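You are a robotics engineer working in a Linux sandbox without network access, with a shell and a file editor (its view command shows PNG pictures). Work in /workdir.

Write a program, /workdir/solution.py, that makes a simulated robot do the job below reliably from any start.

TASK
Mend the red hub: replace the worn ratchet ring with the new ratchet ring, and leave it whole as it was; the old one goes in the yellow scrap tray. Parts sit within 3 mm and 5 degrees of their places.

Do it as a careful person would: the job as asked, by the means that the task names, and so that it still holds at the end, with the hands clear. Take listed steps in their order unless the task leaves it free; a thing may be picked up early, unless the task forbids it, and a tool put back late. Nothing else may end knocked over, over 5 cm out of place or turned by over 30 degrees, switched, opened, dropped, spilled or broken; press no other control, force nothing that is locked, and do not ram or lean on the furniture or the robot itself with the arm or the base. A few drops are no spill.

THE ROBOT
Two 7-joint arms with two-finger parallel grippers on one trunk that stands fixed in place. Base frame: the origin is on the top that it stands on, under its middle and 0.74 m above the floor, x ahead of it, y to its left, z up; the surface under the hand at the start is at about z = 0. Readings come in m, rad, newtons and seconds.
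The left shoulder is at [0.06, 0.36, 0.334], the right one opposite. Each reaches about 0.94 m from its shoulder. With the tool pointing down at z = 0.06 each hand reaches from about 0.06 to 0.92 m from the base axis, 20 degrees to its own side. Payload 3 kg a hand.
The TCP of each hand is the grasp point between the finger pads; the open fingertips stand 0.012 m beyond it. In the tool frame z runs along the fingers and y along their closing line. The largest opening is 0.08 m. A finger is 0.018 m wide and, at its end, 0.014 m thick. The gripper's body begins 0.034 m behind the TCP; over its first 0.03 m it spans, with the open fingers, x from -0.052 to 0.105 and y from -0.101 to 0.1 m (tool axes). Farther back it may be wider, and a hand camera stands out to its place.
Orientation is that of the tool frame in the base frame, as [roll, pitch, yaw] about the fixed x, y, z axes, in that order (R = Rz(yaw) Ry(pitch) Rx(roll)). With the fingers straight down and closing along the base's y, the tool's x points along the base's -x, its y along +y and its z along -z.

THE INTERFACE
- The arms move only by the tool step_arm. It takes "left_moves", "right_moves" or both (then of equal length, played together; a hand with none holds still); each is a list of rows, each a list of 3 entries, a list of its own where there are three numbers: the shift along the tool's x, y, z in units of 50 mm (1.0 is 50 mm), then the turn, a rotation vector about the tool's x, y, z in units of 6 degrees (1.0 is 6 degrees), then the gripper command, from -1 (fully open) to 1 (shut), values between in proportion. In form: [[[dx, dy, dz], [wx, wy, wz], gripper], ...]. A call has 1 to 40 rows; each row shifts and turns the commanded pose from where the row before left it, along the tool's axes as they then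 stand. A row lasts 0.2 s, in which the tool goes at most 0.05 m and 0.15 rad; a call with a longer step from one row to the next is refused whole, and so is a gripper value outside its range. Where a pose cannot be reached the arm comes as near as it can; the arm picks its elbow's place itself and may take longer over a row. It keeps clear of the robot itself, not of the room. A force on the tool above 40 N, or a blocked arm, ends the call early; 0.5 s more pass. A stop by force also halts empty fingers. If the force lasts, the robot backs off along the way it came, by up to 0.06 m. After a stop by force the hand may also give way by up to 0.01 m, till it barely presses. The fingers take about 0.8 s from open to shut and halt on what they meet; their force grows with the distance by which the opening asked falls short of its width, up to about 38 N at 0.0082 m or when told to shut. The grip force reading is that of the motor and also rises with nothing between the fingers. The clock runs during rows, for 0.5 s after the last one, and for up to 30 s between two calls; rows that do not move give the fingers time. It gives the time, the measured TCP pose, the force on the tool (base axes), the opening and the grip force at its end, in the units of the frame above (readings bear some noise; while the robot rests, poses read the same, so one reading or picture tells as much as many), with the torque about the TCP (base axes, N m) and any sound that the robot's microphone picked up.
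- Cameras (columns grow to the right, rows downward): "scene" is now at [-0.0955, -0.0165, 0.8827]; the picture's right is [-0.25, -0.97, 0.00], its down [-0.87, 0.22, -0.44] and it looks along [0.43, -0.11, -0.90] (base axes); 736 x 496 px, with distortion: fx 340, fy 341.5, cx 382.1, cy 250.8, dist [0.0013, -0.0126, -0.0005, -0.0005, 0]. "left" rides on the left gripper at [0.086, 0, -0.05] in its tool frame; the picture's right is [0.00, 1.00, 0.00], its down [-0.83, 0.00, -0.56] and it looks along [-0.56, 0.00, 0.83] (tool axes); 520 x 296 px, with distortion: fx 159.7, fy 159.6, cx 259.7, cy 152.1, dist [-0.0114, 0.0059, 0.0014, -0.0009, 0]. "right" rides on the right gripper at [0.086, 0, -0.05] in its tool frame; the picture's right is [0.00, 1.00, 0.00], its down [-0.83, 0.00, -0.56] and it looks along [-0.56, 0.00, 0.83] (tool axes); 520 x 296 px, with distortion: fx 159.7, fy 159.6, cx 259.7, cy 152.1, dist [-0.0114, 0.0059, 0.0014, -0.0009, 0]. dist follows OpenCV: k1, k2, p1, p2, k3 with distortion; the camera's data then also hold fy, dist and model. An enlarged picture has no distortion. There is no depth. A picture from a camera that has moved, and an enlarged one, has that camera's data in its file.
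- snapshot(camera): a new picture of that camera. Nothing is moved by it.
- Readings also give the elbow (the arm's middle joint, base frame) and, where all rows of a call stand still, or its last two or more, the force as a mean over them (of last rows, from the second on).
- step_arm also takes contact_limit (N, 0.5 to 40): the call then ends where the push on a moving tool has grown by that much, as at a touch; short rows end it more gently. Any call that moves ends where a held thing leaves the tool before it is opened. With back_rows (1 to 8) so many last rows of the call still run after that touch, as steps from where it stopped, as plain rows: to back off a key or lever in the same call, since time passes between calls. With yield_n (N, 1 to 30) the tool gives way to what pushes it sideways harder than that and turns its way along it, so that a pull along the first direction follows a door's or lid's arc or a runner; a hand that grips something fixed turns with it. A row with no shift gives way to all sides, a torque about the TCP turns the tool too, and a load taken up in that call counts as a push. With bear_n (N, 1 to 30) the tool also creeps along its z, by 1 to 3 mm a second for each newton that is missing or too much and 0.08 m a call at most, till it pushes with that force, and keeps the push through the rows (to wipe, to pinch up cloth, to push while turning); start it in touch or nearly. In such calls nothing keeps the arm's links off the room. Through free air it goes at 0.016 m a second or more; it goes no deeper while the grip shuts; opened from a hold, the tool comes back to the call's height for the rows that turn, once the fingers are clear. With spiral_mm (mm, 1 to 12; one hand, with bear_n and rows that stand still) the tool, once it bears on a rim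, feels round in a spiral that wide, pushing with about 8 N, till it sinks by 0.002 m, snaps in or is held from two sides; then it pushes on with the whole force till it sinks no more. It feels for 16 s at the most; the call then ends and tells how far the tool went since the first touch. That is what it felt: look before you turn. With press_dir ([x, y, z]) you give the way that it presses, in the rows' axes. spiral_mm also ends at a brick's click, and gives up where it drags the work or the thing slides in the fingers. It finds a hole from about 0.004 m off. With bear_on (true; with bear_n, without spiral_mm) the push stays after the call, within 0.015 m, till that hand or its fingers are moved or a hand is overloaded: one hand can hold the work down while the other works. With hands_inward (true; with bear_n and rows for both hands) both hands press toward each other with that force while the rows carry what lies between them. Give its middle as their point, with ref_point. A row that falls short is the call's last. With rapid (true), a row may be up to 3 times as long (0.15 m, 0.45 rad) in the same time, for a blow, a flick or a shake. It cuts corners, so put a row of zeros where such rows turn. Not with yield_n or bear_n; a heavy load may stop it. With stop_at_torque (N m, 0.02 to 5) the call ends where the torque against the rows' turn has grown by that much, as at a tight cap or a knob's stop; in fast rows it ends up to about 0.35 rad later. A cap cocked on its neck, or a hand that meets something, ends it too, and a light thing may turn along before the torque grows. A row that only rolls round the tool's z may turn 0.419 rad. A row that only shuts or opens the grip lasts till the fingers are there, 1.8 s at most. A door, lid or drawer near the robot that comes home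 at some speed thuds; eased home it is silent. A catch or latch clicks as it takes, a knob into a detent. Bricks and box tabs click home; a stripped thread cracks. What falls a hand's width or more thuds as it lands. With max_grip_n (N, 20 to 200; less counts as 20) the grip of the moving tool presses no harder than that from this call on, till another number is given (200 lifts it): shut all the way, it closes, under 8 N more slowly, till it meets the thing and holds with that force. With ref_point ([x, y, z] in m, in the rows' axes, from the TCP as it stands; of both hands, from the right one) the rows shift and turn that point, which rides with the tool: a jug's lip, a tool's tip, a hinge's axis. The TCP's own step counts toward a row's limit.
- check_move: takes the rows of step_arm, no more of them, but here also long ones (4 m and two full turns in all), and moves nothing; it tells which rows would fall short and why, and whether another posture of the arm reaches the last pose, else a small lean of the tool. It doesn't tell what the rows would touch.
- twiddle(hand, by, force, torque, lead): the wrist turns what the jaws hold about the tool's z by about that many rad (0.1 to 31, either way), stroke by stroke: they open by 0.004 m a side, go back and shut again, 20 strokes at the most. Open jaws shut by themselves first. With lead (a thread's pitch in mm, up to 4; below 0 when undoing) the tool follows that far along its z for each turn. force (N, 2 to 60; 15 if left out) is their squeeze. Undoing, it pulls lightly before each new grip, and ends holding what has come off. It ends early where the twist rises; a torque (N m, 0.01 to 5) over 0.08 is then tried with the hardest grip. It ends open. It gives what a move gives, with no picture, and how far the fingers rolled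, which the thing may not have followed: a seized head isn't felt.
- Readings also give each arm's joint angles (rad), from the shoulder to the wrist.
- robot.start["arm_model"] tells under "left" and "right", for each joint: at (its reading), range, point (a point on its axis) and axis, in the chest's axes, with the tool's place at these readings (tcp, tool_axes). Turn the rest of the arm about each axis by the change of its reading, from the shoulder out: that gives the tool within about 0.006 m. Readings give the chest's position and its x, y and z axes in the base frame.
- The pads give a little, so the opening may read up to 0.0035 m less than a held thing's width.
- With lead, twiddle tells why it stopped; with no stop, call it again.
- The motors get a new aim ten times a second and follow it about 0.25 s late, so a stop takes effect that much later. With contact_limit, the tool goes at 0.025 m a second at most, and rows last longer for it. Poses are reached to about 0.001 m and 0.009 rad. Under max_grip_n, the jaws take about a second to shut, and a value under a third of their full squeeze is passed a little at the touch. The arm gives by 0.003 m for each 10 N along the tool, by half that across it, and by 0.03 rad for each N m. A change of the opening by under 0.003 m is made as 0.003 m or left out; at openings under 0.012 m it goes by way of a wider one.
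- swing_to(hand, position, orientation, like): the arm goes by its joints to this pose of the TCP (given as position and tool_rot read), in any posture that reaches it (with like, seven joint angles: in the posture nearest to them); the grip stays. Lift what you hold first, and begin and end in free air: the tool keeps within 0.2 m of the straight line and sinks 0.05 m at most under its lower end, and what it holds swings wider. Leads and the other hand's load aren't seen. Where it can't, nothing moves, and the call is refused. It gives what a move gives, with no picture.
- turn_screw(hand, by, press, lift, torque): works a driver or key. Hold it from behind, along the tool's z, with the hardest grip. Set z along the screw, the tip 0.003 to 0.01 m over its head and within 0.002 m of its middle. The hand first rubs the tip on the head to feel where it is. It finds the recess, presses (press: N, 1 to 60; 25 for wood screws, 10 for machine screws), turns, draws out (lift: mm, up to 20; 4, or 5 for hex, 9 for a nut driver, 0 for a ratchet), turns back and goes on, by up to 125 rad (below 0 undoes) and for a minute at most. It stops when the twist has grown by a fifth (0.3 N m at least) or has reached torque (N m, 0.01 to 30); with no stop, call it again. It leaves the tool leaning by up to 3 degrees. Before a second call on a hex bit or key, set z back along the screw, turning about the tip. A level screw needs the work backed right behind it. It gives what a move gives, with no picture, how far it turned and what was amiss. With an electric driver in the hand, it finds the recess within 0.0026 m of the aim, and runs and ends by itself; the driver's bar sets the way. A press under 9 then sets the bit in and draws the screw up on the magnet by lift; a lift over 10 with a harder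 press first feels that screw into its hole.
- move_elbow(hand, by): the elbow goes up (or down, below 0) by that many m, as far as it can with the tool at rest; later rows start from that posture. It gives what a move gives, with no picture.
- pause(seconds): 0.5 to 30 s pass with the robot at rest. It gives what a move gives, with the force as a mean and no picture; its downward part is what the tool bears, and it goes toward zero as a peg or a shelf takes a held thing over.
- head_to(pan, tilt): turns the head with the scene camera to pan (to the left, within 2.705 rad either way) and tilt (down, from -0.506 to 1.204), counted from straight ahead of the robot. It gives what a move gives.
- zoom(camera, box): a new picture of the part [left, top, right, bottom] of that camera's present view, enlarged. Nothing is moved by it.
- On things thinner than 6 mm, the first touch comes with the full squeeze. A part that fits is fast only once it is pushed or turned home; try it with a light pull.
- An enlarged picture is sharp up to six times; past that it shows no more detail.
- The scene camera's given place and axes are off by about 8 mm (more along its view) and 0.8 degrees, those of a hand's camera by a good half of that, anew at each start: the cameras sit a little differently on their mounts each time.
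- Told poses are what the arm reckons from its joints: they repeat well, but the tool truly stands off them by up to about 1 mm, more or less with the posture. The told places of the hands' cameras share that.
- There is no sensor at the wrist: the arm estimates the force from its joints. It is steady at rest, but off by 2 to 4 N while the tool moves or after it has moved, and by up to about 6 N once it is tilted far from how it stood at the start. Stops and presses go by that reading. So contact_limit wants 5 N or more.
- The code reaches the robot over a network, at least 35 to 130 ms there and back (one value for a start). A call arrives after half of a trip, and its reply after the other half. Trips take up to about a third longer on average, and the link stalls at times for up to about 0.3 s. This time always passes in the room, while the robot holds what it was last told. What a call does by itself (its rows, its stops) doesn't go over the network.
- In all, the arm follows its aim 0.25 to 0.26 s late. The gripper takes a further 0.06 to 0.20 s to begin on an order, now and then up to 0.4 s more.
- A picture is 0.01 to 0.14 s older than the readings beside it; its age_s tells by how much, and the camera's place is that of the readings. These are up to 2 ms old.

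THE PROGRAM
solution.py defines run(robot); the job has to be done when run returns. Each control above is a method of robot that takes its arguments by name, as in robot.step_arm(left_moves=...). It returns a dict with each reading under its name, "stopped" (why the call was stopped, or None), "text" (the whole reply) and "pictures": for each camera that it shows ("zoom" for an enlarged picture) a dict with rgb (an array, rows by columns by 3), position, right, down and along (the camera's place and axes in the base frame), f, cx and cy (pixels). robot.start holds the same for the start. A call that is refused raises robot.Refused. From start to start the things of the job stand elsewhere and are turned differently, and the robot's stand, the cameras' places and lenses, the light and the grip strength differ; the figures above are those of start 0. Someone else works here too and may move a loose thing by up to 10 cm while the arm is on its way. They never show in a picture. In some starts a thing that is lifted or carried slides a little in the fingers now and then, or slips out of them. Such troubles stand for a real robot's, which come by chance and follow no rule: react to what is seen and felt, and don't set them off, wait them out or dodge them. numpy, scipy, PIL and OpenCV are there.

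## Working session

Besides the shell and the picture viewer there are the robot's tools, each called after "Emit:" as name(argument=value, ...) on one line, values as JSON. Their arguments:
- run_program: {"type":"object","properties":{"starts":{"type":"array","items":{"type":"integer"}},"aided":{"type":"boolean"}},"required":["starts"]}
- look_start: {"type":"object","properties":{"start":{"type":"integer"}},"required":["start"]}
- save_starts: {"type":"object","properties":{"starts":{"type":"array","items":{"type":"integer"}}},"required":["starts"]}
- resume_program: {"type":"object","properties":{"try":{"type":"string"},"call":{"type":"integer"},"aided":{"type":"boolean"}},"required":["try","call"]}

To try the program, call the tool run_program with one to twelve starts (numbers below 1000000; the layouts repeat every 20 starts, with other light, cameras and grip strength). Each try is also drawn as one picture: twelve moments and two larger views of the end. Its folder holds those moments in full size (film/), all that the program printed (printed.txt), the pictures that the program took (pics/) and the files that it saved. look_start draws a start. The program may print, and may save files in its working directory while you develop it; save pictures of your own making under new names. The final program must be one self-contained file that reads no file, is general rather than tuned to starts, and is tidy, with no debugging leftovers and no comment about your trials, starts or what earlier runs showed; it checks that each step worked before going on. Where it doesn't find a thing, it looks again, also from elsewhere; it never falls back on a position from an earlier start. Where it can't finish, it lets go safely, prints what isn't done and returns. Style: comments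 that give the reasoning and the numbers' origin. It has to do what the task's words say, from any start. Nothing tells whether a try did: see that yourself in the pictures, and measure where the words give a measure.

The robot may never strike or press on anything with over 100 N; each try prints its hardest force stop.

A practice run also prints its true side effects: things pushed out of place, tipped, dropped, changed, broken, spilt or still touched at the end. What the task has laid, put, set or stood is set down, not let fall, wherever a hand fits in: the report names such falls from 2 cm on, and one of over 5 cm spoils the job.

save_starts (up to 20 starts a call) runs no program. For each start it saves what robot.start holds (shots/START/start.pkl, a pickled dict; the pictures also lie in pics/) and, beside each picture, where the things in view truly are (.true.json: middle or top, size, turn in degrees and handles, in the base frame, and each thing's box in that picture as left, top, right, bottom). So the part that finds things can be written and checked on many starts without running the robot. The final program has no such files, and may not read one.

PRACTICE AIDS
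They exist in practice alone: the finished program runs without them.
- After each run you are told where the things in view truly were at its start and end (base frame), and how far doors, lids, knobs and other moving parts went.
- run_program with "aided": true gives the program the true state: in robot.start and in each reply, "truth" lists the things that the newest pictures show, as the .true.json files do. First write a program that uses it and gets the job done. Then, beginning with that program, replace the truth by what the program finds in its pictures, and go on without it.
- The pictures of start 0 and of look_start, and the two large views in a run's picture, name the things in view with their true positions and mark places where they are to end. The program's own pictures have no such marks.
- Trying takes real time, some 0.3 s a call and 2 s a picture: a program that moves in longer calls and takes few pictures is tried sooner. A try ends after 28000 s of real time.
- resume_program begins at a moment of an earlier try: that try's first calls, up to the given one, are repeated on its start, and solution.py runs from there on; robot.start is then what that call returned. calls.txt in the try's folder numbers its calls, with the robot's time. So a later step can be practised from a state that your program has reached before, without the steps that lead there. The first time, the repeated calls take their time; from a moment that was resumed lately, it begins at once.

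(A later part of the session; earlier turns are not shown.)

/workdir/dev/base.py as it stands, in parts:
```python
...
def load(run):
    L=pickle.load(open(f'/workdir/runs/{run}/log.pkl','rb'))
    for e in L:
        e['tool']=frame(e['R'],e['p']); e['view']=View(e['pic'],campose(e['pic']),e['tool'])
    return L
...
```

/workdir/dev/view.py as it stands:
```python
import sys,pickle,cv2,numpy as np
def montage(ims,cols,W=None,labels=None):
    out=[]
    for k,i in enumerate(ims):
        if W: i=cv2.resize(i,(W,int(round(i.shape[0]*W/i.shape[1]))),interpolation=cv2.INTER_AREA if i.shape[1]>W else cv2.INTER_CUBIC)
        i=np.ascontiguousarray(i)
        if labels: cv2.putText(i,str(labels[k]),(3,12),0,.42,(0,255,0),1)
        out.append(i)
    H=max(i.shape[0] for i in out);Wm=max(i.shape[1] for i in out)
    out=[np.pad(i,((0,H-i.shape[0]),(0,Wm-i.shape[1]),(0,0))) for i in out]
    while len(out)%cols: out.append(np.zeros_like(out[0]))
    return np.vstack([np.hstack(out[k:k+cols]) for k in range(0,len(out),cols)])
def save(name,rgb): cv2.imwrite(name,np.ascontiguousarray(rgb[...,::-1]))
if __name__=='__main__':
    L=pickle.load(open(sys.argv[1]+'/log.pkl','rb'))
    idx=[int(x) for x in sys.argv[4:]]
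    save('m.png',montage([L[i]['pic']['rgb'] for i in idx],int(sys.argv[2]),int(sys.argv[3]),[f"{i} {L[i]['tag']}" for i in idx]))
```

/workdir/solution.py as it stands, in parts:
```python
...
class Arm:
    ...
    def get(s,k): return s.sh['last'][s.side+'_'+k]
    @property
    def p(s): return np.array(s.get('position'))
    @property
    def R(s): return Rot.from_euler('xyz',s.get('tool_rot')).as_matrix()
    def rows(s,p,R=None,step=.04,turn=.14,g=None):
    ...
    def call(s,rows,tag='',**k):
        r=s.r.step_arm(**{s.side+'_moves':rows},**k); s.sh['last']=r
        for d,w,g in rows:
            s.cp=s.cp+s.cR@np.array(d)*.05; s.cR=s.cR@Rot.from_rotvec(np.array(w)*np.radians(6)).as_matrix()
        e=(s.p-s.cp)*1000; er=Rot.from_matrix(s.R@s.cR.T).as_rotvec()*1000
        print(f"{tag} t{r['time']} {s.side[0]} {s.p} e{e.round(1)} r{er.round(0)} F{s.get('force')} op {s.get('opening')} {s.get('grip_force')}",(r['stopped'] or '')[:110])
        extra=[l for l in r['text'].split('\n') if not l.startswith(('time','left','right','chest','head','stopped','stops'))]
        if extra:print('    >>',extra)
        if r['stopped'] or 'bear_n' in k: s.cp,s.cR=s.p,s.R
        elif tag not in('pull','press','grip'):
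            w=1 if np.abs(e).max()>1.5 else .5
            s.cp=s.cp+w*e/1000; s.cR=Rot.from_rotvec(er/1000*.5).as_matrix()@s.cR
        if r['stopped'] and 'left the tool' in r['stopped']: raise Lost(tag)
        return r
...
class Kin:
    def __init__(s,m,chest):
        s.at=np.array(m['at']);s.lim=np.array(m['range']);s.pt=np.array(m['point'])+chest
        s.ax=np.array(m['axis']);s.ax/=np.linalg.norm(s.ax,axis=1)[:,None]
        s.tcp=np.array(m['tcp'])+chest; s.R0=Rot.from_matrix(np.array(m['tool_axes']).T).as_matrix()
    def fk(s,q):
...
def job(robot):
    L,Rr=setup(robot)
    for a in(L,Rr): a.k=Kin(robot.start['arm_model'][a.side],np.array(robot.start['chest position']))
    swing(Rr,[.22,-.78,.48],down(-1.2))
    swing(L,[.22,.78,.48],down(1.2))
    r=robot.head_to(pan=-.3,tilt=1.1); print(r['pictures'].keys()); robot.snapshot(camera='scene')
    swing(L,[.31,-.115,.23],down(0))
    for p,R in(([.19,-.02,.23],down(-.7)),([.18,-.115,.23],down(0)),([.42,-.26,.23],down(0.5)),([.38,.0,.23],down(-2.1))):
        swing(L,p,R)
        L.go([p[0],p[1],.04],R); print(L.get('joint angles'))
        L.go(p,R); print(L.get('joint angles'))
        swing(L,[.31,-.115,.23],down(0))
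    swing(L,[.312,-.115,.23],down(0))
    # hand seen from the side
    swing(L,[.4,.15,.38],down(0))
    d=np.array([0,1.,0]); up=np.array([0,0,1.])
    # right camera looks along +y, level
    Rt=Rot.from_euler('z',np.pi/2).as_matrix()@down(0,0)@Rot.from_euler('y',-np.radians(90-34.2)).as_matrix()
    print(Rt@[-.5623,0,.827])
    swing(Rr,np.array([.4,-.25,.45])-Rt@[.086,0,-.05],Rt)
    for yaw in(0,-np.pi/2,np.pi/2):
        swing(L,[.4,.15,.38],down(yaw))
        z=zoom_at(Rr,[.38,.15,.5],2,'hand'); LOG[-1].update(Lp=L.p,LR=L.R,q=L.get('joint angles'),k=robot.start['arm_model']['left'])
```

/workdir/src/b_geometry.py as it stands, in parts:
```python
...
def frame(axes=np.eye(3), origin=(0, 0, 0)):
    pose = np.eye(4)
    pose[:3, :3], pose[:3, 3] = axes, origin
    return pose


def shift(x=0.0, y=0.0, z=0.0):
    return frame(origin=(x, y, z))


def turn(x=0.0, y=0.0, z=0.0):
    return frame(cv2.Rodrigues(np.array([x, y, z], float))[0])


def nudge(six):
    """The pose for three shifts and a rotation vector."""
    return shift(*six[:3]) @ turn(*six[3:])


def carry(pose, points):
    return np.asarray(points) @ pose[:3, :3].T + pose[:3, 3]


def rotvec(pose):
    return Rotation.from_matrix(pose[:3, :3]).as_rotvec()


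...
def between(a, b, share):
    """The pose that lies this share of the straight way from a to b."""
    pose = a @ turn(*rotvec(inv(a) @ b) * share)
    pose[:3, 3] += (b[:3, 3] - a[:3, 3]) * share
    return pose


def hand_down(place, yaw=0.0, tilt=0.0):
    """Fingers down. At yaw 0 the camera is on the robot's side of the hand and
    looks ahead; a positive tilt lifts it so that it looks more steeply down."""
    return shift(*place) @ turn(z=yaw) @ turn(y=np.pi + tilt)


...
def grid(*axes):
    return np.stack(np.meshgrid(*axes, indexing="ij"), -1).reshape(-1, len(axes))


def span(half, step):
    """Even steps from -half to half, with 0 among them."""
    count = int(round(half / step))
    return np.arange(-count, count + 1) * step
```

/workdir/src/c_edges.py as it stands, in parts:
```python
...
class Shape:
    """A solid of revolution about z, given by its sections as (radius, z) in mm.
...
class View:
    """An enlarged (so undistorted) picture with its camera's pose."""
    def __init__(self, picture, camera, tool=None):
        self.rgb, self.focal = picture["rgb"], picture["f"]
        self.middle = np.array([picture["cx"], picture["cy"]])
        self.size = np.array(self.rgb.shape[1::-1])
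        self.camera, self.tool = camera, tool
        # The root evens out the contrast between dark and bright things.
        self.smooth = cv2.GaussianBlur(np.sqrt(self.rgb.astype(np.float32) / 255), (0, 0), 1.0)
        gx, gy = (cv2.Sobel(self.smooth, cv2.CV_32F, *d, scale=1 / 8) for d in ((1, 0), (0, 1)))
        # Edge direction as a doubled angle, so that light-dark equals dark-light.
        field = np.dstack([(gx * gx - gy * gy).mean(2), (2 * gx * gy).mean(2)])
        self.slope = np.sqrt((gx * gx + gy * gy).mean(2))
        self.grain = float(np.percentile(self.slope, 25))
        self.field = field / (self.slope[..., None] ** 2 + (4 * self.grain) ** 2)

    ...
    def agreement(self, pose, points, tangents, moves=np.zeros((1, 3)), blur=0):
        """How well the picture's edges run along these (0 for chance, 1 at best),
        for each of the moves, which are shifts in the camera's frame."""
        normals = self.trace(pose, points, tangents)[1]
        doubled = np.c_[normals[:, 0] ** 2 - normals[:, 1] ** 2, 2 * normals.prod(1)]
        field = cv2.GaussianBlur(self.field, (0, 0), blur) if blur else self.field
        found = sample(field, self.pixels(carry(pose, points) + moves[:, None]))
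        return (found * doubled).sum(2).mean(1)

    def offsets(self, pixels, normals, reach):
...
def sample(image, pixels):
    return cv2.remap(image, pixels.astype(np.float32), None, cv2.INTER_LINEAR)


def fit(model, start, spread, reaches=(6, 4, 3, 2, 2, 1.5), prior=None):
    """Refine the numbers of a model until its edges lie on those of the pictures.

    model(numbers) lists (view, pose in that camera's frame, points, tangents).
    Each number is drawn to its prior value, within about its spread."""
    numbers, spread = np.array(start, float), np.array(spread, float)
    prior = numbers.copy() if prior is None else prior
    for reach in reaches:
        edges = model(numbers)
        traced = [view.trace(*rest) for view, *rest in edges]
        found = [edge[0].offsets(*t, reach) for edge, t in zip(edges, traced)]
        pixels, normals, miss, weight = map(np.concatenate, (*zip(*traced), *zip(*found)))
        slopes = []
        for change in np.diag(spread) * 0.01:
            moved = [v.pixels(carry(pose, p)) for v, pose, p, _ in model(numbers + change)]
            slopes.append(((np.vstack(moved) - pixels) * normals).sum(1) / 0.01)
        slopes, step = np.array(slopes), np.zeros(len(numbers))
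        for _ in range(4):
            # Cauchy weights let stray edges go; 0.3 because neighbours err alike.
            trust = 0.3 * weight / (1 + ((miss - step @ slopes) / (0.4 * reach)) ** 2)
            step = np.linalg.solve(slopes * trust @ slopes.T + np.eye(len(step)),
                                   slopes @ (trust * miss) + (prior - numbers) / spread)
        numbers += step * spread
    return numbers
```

```bash
cd /workdir && cat > src/a_head.py <<'EOF'
"""Mend the red hub: change its worn ratchet ring for the new one.

The service leaflet gives the order on the upright axle: ratchet ring, spring,
freehub body, end cap. Cap, body and spring are stood on the bench, the worn
ring is laid in the scrap tray, and the hub is built up again with the new ring.

Every place comes from this run's pictures. Each part is measured just before it
is gripped, in the fingers before it is set down, and again where it was left.
A part that is not where it should be is searched for, and stood up if need be.

Lengths are in metres and angles in radians, unless mm or degrees are named.
"""
import itertools

import cv2
import numpy as np
from numpy.linalg import inv, norm
from scipy.spatial.transform import Rotation

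MM = 0.001
DEG = np.pi / 180


class Trouble(Exception):
    """A step did not work out. The job looks again and goes on from what it sees."""


class Stuck(Exception):
    """The job cannot go on."""
EOF
cat > src/d_parts.py <<'EOF'


# ---------------------------------------------------------------- the things
# Sizes in mm, measured in close-ups. The hub's heights count from the bench,
# a part's from its own underside.

HUB = Shape([(0, 105), (29, 105), (29, 108), (21.2, 108), (21.2, 117), (20, 118),
             (15.2, 118), (15.2, 119), (9.5, 119), (9.5, 131.5), (7.5, 134.5),
             (7.5, 168), (6.1, 170), (0, 170)])
RING = Shape([(10, 0.5), (14.6, 0.5), (14.6, 9), (10, 9)])
SPRING = Shape([(11.3, 0.5), (12.6, 0.5), (12.6, 6.7), (11.3, 6.7)])
BODY = Shape([(16, 0), (20, 0), (20, 4.5), (17.3, 4.5), (17.3, 38.5), (15.5, 40),
              (13.2, 40), (9.2, 40), (7.9, 40), (7.9, 17), (16, 17)])
CAP = Shape([(7.6, 0), (11, 0), (11, 10), (9.5, 11.5), (9.5, 16), (6, 16), (6, 10), (7.6, 10)])

AXLE_TOP = HUB.high
PLATE_TOP = 8 * MM                      # of the blue plate under the hub's clamp
TRAY_FLOOR, TRAY_RIM = 4 * MM, 30 * MM


class Part:
    """One loose part of the hub, and what is known of its whereabouts."""

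    def __init__(self, name, shape, colour, width, height, seat, hold, topples, any_side=False):
        self.name, self.shape, self.colour = name, shape, colour
        self.width, self.height = width * MM, height * MM
        self.seat = seat * MM           # height of its underside on the hub
        self.hold = hold * MM           # height of the TCP over its underside in a grip
        self.topples = topples * DEG    # leaning less than this, it falls back on its foot
        self.any_side = any_side        # either side may be up
        self.middle = shift(z=self.height / 2)
        self.pose = None                # None while nobody knows where it is
        self.where = "hub"              # "hub" (seated), "axle", "bench", "tray" or "hand"
        self.in_hand = None             # its pose in the tool's frame

    def corners(self):
        """Points round its outer edges, in its own frame."""
        section = self.shape.sections[0]
        outer = section[section[:, 0] > 0.8 * self.shape.radius]
        outer[:, 1] = np.interp(outer[:, 1], [self.shape.low, self.shape.high], [0, self.height])
        return np.vstack([ring_of(radius + 0.4 * MM, z) for radius, z in outer])

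    def rested(self, pose, level):
        """The same pose, raised or lowered till the part touches this level."""
        return shift(z=level - carry(pose, self.corners())[:, 2].min()) @ pose


def make_parts():
    """The fingertips stand 12 mm beyond the TCP. The holds keep them 1.3 to 3 mm
    over whatever a part rests on, and above the body's wide foot. A part topples
    at atan(radius of its foot / height of its middle)."""
    return (Part("end cap", CAP, "silver", 22, 16, 160, 15, 52),
            Part("freehub body", BODY, "black", 35, 40, 120, 24, 42),
            Part("spring", SPRING, "silver", 26, 7, 129, 13.3, 72, any_side=True),
            Part("worn ring", RING, "brown", 30, 9, 120, 14.5, 72, any_side=True),
            Part("new ring", RING, "gold", 30, 9, 120, 14.5, 72))


def ring_of(radius, z, count=24):
    angle = np.linspace(0, 2 * np.pi, count, endpoint=False)
    return np.c_[radius * np.cos(angle), radius * np.sin(angle), np.full(count, z)]


def coloured(view, colour):
    """1 where the picture has this colour, judged against the grey of the bench."""
    red, green, blue = np.moveaxis((view.smooth ** 2 + 0.01) / view.grey, 2, 0)
    warm, cool = red / green, blue / green
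    return {
        "red": warm > 2.0,
        "blue": blue > 1.35 * red,
        "gold": (cool < 0.62) & (warm > 0.95) & (warm < 1.6) & (green > 0.2),
        "brown": (warm > 1.2) & (warm < 2.2) & (cool < 1.0) & (cool > 0.55) & (green < 0.6),
        "black": np.maximum(red, green) < 0.27,
        "silver": (abs(warm - 1) < 0.2) & (abs(cool - 1) < 0.25) & (green > 0.2),
    }[colour].astype(np.float32)
EOF
cat > src/e_arm.py <<'EOF'


# ---------------------------------------------------------------- the arms

OPEN = 0.08         # the largest opening
TIPS = 12 * MM      # from the TCP to the fingertips
PALM = 34 * MM      # from the TCP back to the gripper's body
TOUCH = 6           # N; the force estimate wanders by up to 4 N while the tool moves


def box_points(xs, ys, zs, step=10):
    """Points on the faces of a box that is given in mm."""
    axes = [np.linspace(a, b, int(np.ceil((b - a) / step)) + 1) for a, b in (xs, ys, zs)]
    points = grid(*axes)
    return points[((points == points.min(0)) | (points == points.max(0))).any(1)] * MM


# The gripper in its tool frame: body, a stub, the camera on its bar, the last link.
HAND = np.vstack([box_points((-21, 21), (-102, 102), (-105, -34)),
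                  box_points((-53, -21), (-16, 16), (-85, -46)),
                  box_points((21, 108), (-20, 20), (-90, -47)),
                  box_points((-30, 30), (-97, 97), (-152, -105), 15),
                  box_points((-45, 45), (-45, 45), (-200, -105), 15)])
FINGER = np.vstack([box_points((-9, 9), (0, 14), (-6, 12), 5),
                    box_points((-10, 10), (6, 21), (-20, -8), 7),
                    box_points((-11, 11), (12, 27), (-34, -22), 7)])
# The lower half of a unit ball, for the round housings of wrist and forearm.
BALL = np.vstack([ring_of(np.sin(a), -np.cos(a), 20) for a in np.radians([20, 45, 68, 90])])


def finger_points(opening):
    finger = FINGER + [0, opening / 2, 0]
    return np.vstack([finger, finger * [1, -1, 1]])


def pad_edges(opening):
    """Three straight edges of each pad, as the hand's camera sees them (mm): its
    tip, its far back corner, and the line where black rubber meets grey finger."""
    points, tangents = [], []
    for a, b, count in (((9.26, 2, 9.44), (9.26, 9, 9.44), 12),
                        ((-9.26, 1.5, -5.06), (-9.26, 5, -5.06), 8),
                        ((9.26, 9.36, -3), (9.26, 9.36, 9), 16)):
        for side in ([1, 1, 1], [1, -1, 1]):
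            line = (np.linspace(a, b, count) * MM + [0, opening / 2, 0]) * side
            points.append(line)
            tangents.append([(line[-1] - line[0]) / norm(line[-1] - line[0])] * count)
    return np.vstack(points), np.vstack(tangents)


def camera_pose(picture):
    axes = np.transpose([picture[name] for name in ("right", "down", "along")])
    return frame(Rotation.from_matrix(axes).as_matrix(), picture["position"])


class Arm:
    """One arm with its gripper and its camera."""

    def __init__(self, robot, side, readings):
        self.robot, self.side, self.readings = robot, side, readings
        self.heard = ""
        self.grip = -1.0
        model = robot.start["arm_model"][side]
        chest = frame(np.transpose(readings["chest axes"]), readings["chest position"])
        self.rest, self.limits = np.array(model["at"]), np.array(model["range"])
        self.pivots = carry(chest, model["point"])
        self.axes = np.array(model["axis"]) @ chest[:3, :3].T
        self.axes /= norm(self.axes, axis=1, keepdims=True)
        tool_axes = Rotation.from_matrix(np.transpose(model["tool_axes"])).as_matrix()
        self.rest_tool = chest @ frame(tool_axes, model["tcp"])
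        self.shoulder = self.pivots[0]

        picture = robot.start["pictures"][side]
        self.lens = picture["f"], np.array([picture["cx"], picture["cy"]])
        self.size = np.array(picture["rgb"].shape[1::-1], float)
        self.told_mount = self.mount = inv(self.tool) @ camera_pose(picture)
        self.pad_views = []
        self.grey = None

    def reading(self, name):
        return np.array(self.readings[f"{self.side}_{name}"])

    @property
    def tool(self):
        axes = Rotation.from_euler("xyz", self.reading("tool_rot")).as_matrix()
        return frame(axes, self.reading("position"))

    @property
    def opening(self):
        return float(self.reading("opening"))

    # The arm's own model. The postures are chosen here, so that it is known
    # beforehand where wrist and forearm will be.

    def forward(self, joints):
        """The tool's pose, and each joint's pivot and axis."""
        pose, pivots, axes = np.eye(4), [], []
        for pivot, axis, angle in zip(self.pivots, self.axes, joints - self.rest):
            pivots.append(carry(pose, pivot))
            axes.append(pose[:3, :3] @ axis)
            pose = pose @ turn(*axis * angle)
            pose[:3, 3] = pivots[-1] - pose[:3, :3] @ pivot
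        return pose @ self.rest_tool, np.array(pivots), np.array(axes)

    def solve(self, tool):
        """Joint angles for this pose with the elbow straight up (third joint at 0),
        or None if there are none well inside the limits."""
        joints = np.array([0, 0, 0, 2.0, 0, np.pi - 2.0, 0])       # bent, fingers down
        ahead = tool[:3, 3] - 0.2 * tool[:3, 2] - self.shoulder    # about the wrist
        joints[0] = np.arctan2(ahead[1], ahead[0]) * self.axes[0, 2]
        pose, _, axes = self.forward(joints)
        twist = np.arctan2(pose[:3, 1] @ tool[:3, 0], pose[:3, 0] @ tool[:3, 0])
        joints[6] = twist * np.sign(axes[6] @ pose[:3, 2])
        free = [0, 1, 3, 4, 5, 6]
        for _ in range(25):
            pose, pivots, axes = self.forward(joints)
            error = np.r_[tool[:3, 3] - pose[:3, 3], 0.3 * pose[:3, :3] @ rotvec(inv(pose) @ tool)]
            if norm(error) < MM:
                middle = self.limits[6].mean()
                joints[6] = (joints[6] - middle + np.pi) % (2 * np.pi) - np.pi + middle
                # Nearly stretched (fourth joint under 0.6) the arm cannot follow a line.
                inside = (abs(joints - self.limits.mean(1)) < np.ptp(self.limits, axis=1) / 2 - 0.1)
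                return joints if inside.all() and joints[3] > 0.6 else None
            slopes = np.c_[np.cross(axes, pose[:3, 3] - pivots), 0.3 * axes][free]
            step = np.linalg.solve(slopes @ slopes.T + 1e-4 * np.eye(6), slopes @ error)
            joints[free] += step * min(1, 0.5 / abs(step).max())
        return None

    def link_points(self, joints):
        """The undersides of wrist and forearm, which are 60 mm in radius."""
        tool, pivots, _ = self.forward(joints)
        elbow, wrist, last = pivots[3], pivots[5], carry(tool, [0, 0, -0.207])
        centres = [wrist + (elbow - wrist) * s for s in (0, 0.15, 0.3, 0.5)] + [(wrist + last) / 2]
        return np.vstack([centre + 0.06 * BALL for centre in centres])

    # Moving.

    def took(self, reply):
        self.readings.update(reply)
        self.heard += "".join(x for x in reply["text"].split("\n") if x.startswith("heard"))
        stopped = reply["stopped"] or ""
        if "left the tool" in stopped:
            raise Trouble("the part slipped out of the fingers")
        return stopped

    def step(self, rows, **options):
        for first in range(0, len(rows), 40):
            moves = {f"{self.side}_moves": rows[first:first + 40]}
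            stopped = self.took(self.robot.step_arm(**moves, **options))
            if stopped:
                return stopped
        return ""

    def rows(self, goal, pace):
        """The rows for the straight way to goal, at most pace (m) and 0.1 rad each."""
        start = self.tool
        distance, angle = gap(start, goal)
        count = max(1, int(np.ceil(max(distance / pace, angle / 0.1))))
        poses = [between(start, goal, k / count) for k in range(count + 1)]
        steps = [inv(a) @ b for a, b in zip(poses, poses[1:])]
        return [[(s[:3, 3] / 0.05).tolist(), (rotvec(s) / (6 * DEG)).tolist(), self.grip]
                for s in steps]

    def can_go(self, goal):
        moves = {f"{self.side}_moves": self.rows(goal, 0.02)[:40]}
        return "would fall short: row" not in self.robot.check_move(**moves)["text"]

    def rise(self, height, pace=5 * MM, **options):
        """Straight up (or down) by this much; returns why it stopped early, if it did."""
        return self.step(self.rows(shift(z=height) @ self.tool, pace), **options)

    def settle(self, goal):
        """Take out what is left between the measured pose and goal."""
        for _ in range(3):
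            distance, angle = gap(self.tool, goal)
            if distance < 0.3 * MM and angle < 0.3 * DEG:
                break
            self.step(self.rows(goal, 3 * MM))

    def lower(self, z, limit=TOUCH):
        """Down to the height z or to a touch; returns the way that is left. At 10 mm
        a second the arm stops within 3 mm, or some 10 N, of even a rigid touch."""
        self.rise(z - self.tool[2, 3], 2 * MM, contact_limit=limit)
        return self.tool[2, 3] - z

    def swing(self, tool, joints):
        angles = Rotation.from_matrix(tool[:3, :3]).as_euler("xyz")
        try:
            reply = self.robot.swing_to(hand=self.side, position=tool[:3, 3].tolist(),
                                        orientation=angles.tolist(), like=joints.tolist())
        except self.robot.Refused:
            return False
        return not self.took(reply) and gap(self.tool, tool)[0] < 10 * MM

    def open_to(self, opening):
        self.grip = float(np.clip(1 - 2 * opening / OPEN, -1, 1))
        self.step([[[0, 0, 0], [0, 0, 0], self.grip]])

    # Looking.

    def zoom(self, middle, times):
        """The part of the camera's view round this pixel, so many times enlarged."""
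        size = self.size / np.clip(times, 1, 6)
        corner = np.clip(middle - size / 2, 0, self.size - size)
        reply = self.robot.zoom(camera=self.side, box=np.r_[corner, corner + size].tolist())
        view = View(reply["pictures"]["zoom"], self.tool @ self.mount, self.tool)
        view.grey = self.grey
        return view

    def look_at(self, points, margin):
        """A picture that holds these points, and this much room round them."""
        local = carry(inv(self.tool @ self.mount), points)
        focal, middle = self.lens
        pixels = middle + focal * local[:, :2] / np.maximum(local[:, 2:], 0.03)
        size = np.ptp(pixels, axis=0) + 2 * margin * focal / max(local[:, 2].mean(), 0.03)
        return self.zoom((pixels.min(0) + pixels.max(0)) / 2, (self.size / size).min())

    def pad_model(self, mount):
        return [(view, inv(mount), *edges) for view, edges in self.pad_views]

    def find_mount(self):
        """Find where the camera truly sits, from its view of the pads at two
        openings. It is told only to some 5 mm across its view and 15 mm along it."""
        self.pad_views = []
        for opening in (0.03, OPEN):
            self.open_to(opening)
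            edges = pad_edges(self.opening)
            self.pad_views.append((self.look_at(carry(self.tool, edges[0]), 20 * MM), edges))
        moves = grid(span(14 * MM, 0.7 * MM), span(14 * MM, 0.7 * MM), span(27 * MM, 1.5 * MM))
        score = sum(view.agreement(*rest, moves, blur=1.5)
                    for view, *rest in self.pad_model(self.told_mount))
        six = fit(lambda x: self.pad_model(self.told_mount @ nudge(x)),
                  np.r_[-moves[score.argmax()], 0, 0, 0], MOUNT_SPREAD, prior=np.zeros(6))
        self.mount = self.told_mount @ nudge(six)
        return min(view.agreement(*rest)[0] for view, *rest in self.pad_model(self.mount)) > 0.7


MOUNT_SPREAD = [4 * MM, 4 * MM, 8 * MM, 0.4 * DEG, 0.4 * DEG, 0.4 * DEG]
EOF
python3 - <<'EOF'
import re
p='/workdir/src/c_edges.py';s=open(p).read()
s=s.replace('''        found = sample(field, self.pixels(carry(pose, points) + moves[:, None]))
        return (found * doubled).sum(2).mean(1)
''','''        points = carry(pose, points).astype(np.float32)
        batches = np.array_split(moves.astype(np.float32), len(moves) // 5000 + 1)
        return np.concatenate([
            (sample(field, self.pixels(points + batch[:, None])) * doubled).sum(2).mean(1)
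            for batch in batches])
''')
s=s.replace('''        self.camera, self.tool = camera, tool
''','''        self.camera, self.tool = camera, tool
        self.grey = None                # the bench's colour in this camera
''')
open(p,'w').write(s)
EOF
cat > dev/rec.py <<'EOF'


# ---- dev only
import pickle as _pk, builtins as _b, traceback as _tb, time as _tm
_OUT=open('out.txt','w')
def dbg(*a):
    _OUT.write(' '.join(np.array2string(x,precision=4,suppress_small=True) if isinstance(x,np.ndarray) else (f'{x:.4g}' if isinstance(x,(float,np.floating)) else str(x)) for x in a)+'\n'); _OUT.flush()
def print(*a): dbg('##',*a); _b.print(*a)
class Rec:
    def __init__(s,r): s._r=r; s.start=r.start; s.Refused=r.Refused; s.log=[('start',{},r.start)]
    def __getattr__(s,n):
        def f(**k):
            try: out=getattr(s._r,n)(**k)
            except s._r.Refused as e:
                s.log.append((n,k,str(e))); dbg(' ',len(s.log)-1,n,'REFUSED',str(e)[:200]); raise
            s.log.append((n,k,out))
            if n in('step_arm','swing_to'):
                side=k.get('hand') or ('left' if 'left_moves' in k else 'right')
                ex=[l for l in out['text'].split('\n') if l.startswith('heard') or 'out of reach' in l]
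                dbg(' ',len(s.log)-1,n[:5],side[0],out['time'],out[side+'_position'],out[side+'_force'],out[side+'_opening'],np.round(out[side+'_joint angles'],2).tolist()[:3],(out['stopped'] or '')[:70],*[e[:90] for e in ex])
            elif n=='check_move' and 'short: row' in out['text']: dbg(' ',len(s.log)-1,out['text'][:200])
            elif n=='zoom': dbg(' ',len(s.log)-1,'zoom')
            return out
        return f
_run=run
def run(robot):
    r=Rec(robot); t=_tm.process_time()
    try: _run(r)
    except Exception: dbg(_tb.format_exc()); raise
    finally: dbg('## cpu',_tm.process_time()-t,'calls',len(r.log)); _pk.dump(r.log,open('log.pkl','wb'))
EOF
cat > dev/build.py <<'EOF'
# build.py [final | extra dev files...]; lines ending in '#D' are dev-only
import sys,glob
src=''.join(open(f).read() for f in sorted(glob.glob('/workdir/src/*.py')))
if sys.argv[1:]==['final']:
    src=''.join(l for l in src.splitlines(True) if not l.rstrip().endswith('#D'))
else:
    src+=''.join('\n'+open(f).read() for f in sys.argv[1:])+open('/workdir/dev/rec.py').read()
compile(src,'solution.py','exec'); open('/workdir/solution.py','w').write(src)
print(len(src.splitlines()),'lines')
EOF
cat > dev/e8.py <<'EOF'
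def run(robot):
    R=dict(robot.start); arms=[Arm(robot,s,R) for s in('left','right')]
    T={t['name']:t for t in robot.start['truth']}
    for a in arms:
        s=np.sign(a.shoulder[1]); P=hand_down((.22,.78*s,.48),1.2*s)
        a.rise(.48-a.tool[2,3],.03); dbg('park',a.swing(P,a.solve(P)))
    R.update(robot.head_to(pan=0,tilt=1.1))
    r=robot.zoom(camera='scene',box=[0,0,736,496])
    T.update({t['name']:t for t in r['truth']})
    hub=np.array(T['axle end cap']['centre']); dbg(hub)
    a=min(arms,key=lambda a:abs(norm((hub-a.shoulder)[:2])-.5))
    for k,(dx,dy) in enumerate([(0,0),(-.08,.17),(.14,.12),(.14,-.12),(-.08,-.17)]):
        P=hand_down((hub[0]+dx+.05,hub[1]+dy,.40),0,.45); q=a.solve(P); dbg(q)
        if q is None or not a.swing(P,q): continue
        if k==0: dbg(a.find_mount(),a.mount[:3,3]); dbg(robot.check_move(**{a.side+'_moves':a.rows(shift(z=-.05)@a.tool,.02)})['text'])
        a.zoom(a.size/2,1)
        for u in(.3,.7):
            for v in(.25,.6): a.zoom(a.size*[u,v],2)
EOF
python3 dev/build.py dev/e8.py
```

```text
606 lines
```

Emit:
run_program(starts=[1,4,6,13], aided=true)

```text
start 1: the program ran to its end; ended at 25 s after 29 calls; force stops 0; side effects: none; picture: runs/010_start1/film.png
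truly, at the start (base frame, m): new ratchet ring middle [0.362, -0.123, 0.005], turned 10.0 degrees; black freehub body middle [0.26, -0.215, 0.14], turned -90.0 degrees; axle end cap middle [0.26, -0.215, 0.168], turned -90.0 degrees; scrap top [0.37, -0.36, 0.004], turned -90.0 degrees; seventeen-tooth sprocket middle [0.281, -0.485, 0.046], turned 180.0 degrees; twenty-one-tooth sprocket middle [0.282, -0.525, 0.054], turned 180.0 degrees; hub service leaflet middle [0.564, -0.238, 0.133], turned -98.0 degrees; sprocket cluster middle [0.28, -0.606, 0.072], turned 90.0 degrees; yellow scrap tray middle [0.37, -0.36, 0.015], turned -90.0 degrees; fifteen-tooth sprocket middle [0.28, -0.564, 0.042], turned -90.0 degrees; bike computer middle [0.44, 0.04, 0.009], turned -90.0 degrees; sprocket holder middle [0.28, -0.565, 0.019], turned -90.0 degrees; nineteen-tooth sprocket middle [0.282, -0.645, 0.05], turned 180.0 degrees; short silver riser middle [0.33, 0.04, 0.005], turned -90.0 degrees
truly, at the end (base frame, m): new ratchet ring middle [0.362, -0.123, 0.005], turned 10.0 degrees; black freehub body middle [0.26, -0.215, 0.14], turned -90.0 degrees; axle end cap middle [0.26, -0.215, 0.168], turned -90.0 degrees; scrap top [0.37, -0.36, 0.004], turned -90.0 degrees; hub service leaflet middle [0.564, -0.238, 0.133], turned -98.0 degrees; bike computer middle [0.44, 0.04, 0.009], turned -90.0 degrees; short silver riser middle [0.33, 0.04, 0.005], turned -90.0 degrees; sprocket cluster middle [0.28, -0.606, 0.072], turned 90.0 degrees

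start 4: the program ran to its end; ended at 25 s after 29 calls; force stops 0; side effects: none; picture: runs/010_start4/film.png
truly, at the start (base frame, m): new ratchet ring middle [0.403, -0.209, 0.005], turned -114.0 degrees; black freehub body middle [0.26, -0.215, 0.14], turned -90.0 degrees; axle end cap middle [0.26, -0.215, 0.168], turned -90.0 degrees; scrap top [0.37, -0.36, 0.004], turned -90.0 degrees; twenty-one-tooth sprocket middle [0.282, -0.525, 0.054], turned 180.0 degrees; sprocket cluster middle [0.28, -0.606, 0.072], turned 90.0 degrees; seventeen-tooth sprocket middle [0.281, -0.485, 0.046], turned 180.0 degrees; fifteen-tooth sprocket middle [0.28, -0.564, 0.042], turned -90.0 degrees; nineteen-tooth sprocket middle [0.282, -0.645, 0.05], turned 180.0 degrees; hub service leaflet middle [0.56, -0.235, 0.133], turned -84.0 degrees; bike computer middle [0.44, 0.04, 0.009], turned -90.0 degrees; sprocket holder middle [0.28, -0.565, 0.019], turned -90.0 degrees; yellow scrap tray middle [0.37, -0.36, 0.015], turned -90.0 degrees; short silver riser middle [0.33, 0.04, 0.005], turned -90.0 degrees; grey arm pad middle [0.34, 0.127, 0.011], turned -90.0 degrees
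truly, at the end (base frame, m): new ratchet ring middle [0.403, -0.209, 0.005], turned -114.0 degrees; black freehub body middle [0.26, -0.215, 0.14], turned -90.0 degrees; axle end cap middle [0.26, -0.215, 0.168], turned -90.0 degrees; scrap top [0.37, -0.36, 0.004], turned -90.0 degrees; hub service leaflet middle [0.56, -0.235, 0.133], turned -84.0 degrees; bike computer middle [0.44, 0.04, 0.009], turned -90.0 degrees; short silver riser middle [0.33, 0.04, 0.005], turned -90.0 degrees; sprocket cluster middle [0.28, -0.606, 0.072], turned 90.0 degrees

start 6: the program ran to its end; ended at 24 s after 29 calls; force stops 0; side effects: none; picture: runs/010_start6/film.png
truly, at the start (base frame, m): new ratchet ring middle [0.161, -0.097, 0.005], turned -36.0 degrees; black freehub body middle [0.31, -0.215, 0.14], turned -90.0 degrees; axle end cap middle [0.31, -0.215, 0.168], turned -90.0 degrees; scrap top [0.42, -0.36, 0.004], turned -90.0 degrees; seventeen-tooth sprocket middle [0.331, -0.485, 0.046], turned 180.0 degrees; twenty-one-tooth sprocket middle [0.332, -0.525, 0.054], turned 180.0 degrees; sprocket cluster middle [0.33, -0.606, 0.072], turned 90.0 degrees; fifteen-tooth sprocket middle [0.33, -0.564, 0.042], turned -90.0 degrees; nineteen-tooth sprocket middle [0.332, -0.645, 0.05], turned 180.0 degrees; sprocket holder middle [0.33, -0.565, 0.019], turned -90.0 degrees; yellow scrap tray middle [0.42, -0.36, 0.015], turned -90.0 degrees; bike computer middle [0.49, 0.04, 0.009], turned -90.0 degrees
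truly, at the end (base frame, m): new ratchet ring middle [0.161, -0.097, 0.005], turned -36.0 degrees; black freehub body middle [0.31, -0.215, 0.14], turned -90.0 degrees; axle end cap middle [0.31, -0.215, 0.168], turned -90.0 degrees; scrap top [0.42, -0.36, 0.004], turned -90.0 degrees; hub service leaflet middle [0.623, -0.261, 0.133], turned -86.0 degrees; bike computer middle [0.49, 0.04, 0.009], turned -90.0 degrees; short silver riser middle [0.38, 0.04, 0.005], turned -90.0 degrees

start 13: the program ran to its end; ended at 24 s after 29 calls; force stops 0; side effects: none; picture: runs/010_start13/film.png
truly, at the start (base frame, m): new ratchet ring middle [0.21, -0.234, 0.005], turned -153.0 degrees; black freehub body middle [0.31, -0.215, 0.14], turned -90.0 degrees; axle end cap middle [0.31, -0.215, 0.168], turned -90.0 degrees; scrap top [0.42, -0.36, 0.004], turned -90.0 degrees; twenty-one-tooth sprocket middle [0.332, -0.525, 0.054], turned 180.0 degrees; sprocket cluster middle [0.33, -0.606, 0.072], turned 90.0 degrees; seventeen-tooth sprocket middle [0.331, -0.485, 0.046], turned 180.0 degrees; fifteen-tooth sprocket middle [0.33, -0.564, 0.042], turned -90.0 degrees; nineteen-tooth sprocket middle [0.332, -0.645, 0.05], turned 180.0 degrees
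truly, at the end (base frame, m): new ratchet ring middle [0.21, -0.234, 0.005], turned -153.0 degrees; black freehub body middle [0.31, -0.215, 0.14], turned -90.0 degrees; axle end cap middle [0.31, -0.215, 0.168], turned -90.0 degrees; scrap top [0.42, -0.36, 0.004], turned -90.0 degrees; hub service leaflet middle [0.613, -0.245, 0.133], turned -97.0 degrees; bike computer middle [0.49, 0.04, 0.009], turned -90.0 degrees; short silver riser middle [0.38, 0.04, 0.005], turned -90.0 degrees
```

```bash
cd /workdir && grep -v zoom runs/010_start1/out.txt | cut -c1-170; cat >> dev/base.py <<'EOF'
def src(*names):
    for f in names: exec(open(glob.glob(f'/workdir/src/{f}_*.py')[0]).read(),globals())
def rlog(run): return pickle.load(open(f'/workdir/runs/{run}/log.pkl','rb'))
def zooms(run): return {i:o['pictures']['zoom'] for i,(n,k,o) in enumerate(rlog(run)) if n=='zoom'}
class Replay:
    class Refused(Exception): pass
    class End(BaseException): pass
    def __init__(s,run,stop=None): s.log=rlog(run); s.start=s.log[0][2]; s.i=0; s.stop=stop or len(s.log)-1
    def __getattr__(s,n):
        def f(**k):
            if s.i>=s.stop: raise s.End('end')
            s.i+=1; m,_,out=s.log[s.i]
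            if m!=n: raise s.End(f'diverged at {s.i}: {m} vs {n}')
            if isinstance(out,str): raise s.Refused(out)
            return out
        return f
EOF
cat > t.py <<'EOF'
exec(open('dev/base.py').read())
Z=zooms('010_start1');ks=list(Z);print(ks)
save('m.png',montage([Z[k]['rgb'] for k in [ks[0]]+ks[3:11]],3,520,[ks[0]]+ks[3:11]))
EOF
python3 t.py
```

```text
  1 step_ l 1.2 [0.4789, -0.0758, 0.4793] [0.3, -3.9, -0.7] 0.0799 [0.61, 0.15, 0.22] 
  2 swing l 5 [0.2198, 0.7805, 0.48] [1.2, -3.3, -0.3] 0.0799 [-1.18, -0.35, -0.02] 
park True
  3 step_ r 6.3 [0.3849, -0.4167, 0.4797] [2.1, -1.1, -0.5] 0.0799 [-0.14, -0.72, -0.02] 
  4 swing r 8.8 [0.2194, -0.7799, 0.4796] [2.4, -1.8, 1.0] 0.0799 [-1.18, -0.35, -0.03] 
park True
[ 0.26  -0.215  0.168]
[1.0346 0.3648 0.     1.3999 0.3836 1.6153 1.0054]
  7 swing l 15.4 [0.3107, -0.2142, 0.3997] [-0.2, -3.6, -2.4] 0.0799 [0.99, 0.37, 0.05] 
  8 step_ l 17.5 [0.3098, -0.2152, 0.3997] [0.3, -3.3, -1.7] 0.0304 [0.99, 0.37, 0.06] 
  10 step_ l 18.8 [0.3099, -0.2152, 0.3997] [0.4, -3.4, -1.7] 0.0799 [0.99, 0.37, 0.05] 
True [ 0.0815  0.0005 -0.0446]
every row is in reach
[ 1.0056 -0.2354  0.      2.1482  0.3774  1.4873  0.924 ]
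  18 swing l 21.9 [0.2303, -0.0447, 0.4003] [0.3, -4.5, -0.3] 0.0799 [0.94, -0.23, 0.06] 
[0.7528 0.3487 0.     1.4044 0.3054 1.7202 0.7476]
  24 swing l 24.3 [0.4501, -0.0948, 0.4004] [-0.6, -3.1, -1.6] 0.0799 [0.78, 0.35, -0.04] 
None
None
## cpu 1.08 calls 30
[6, 9, 11, 13, 14, 15, 16, 17, 19, 20, 21, 22, 23, 25, 26, 27, 28, 29]
```

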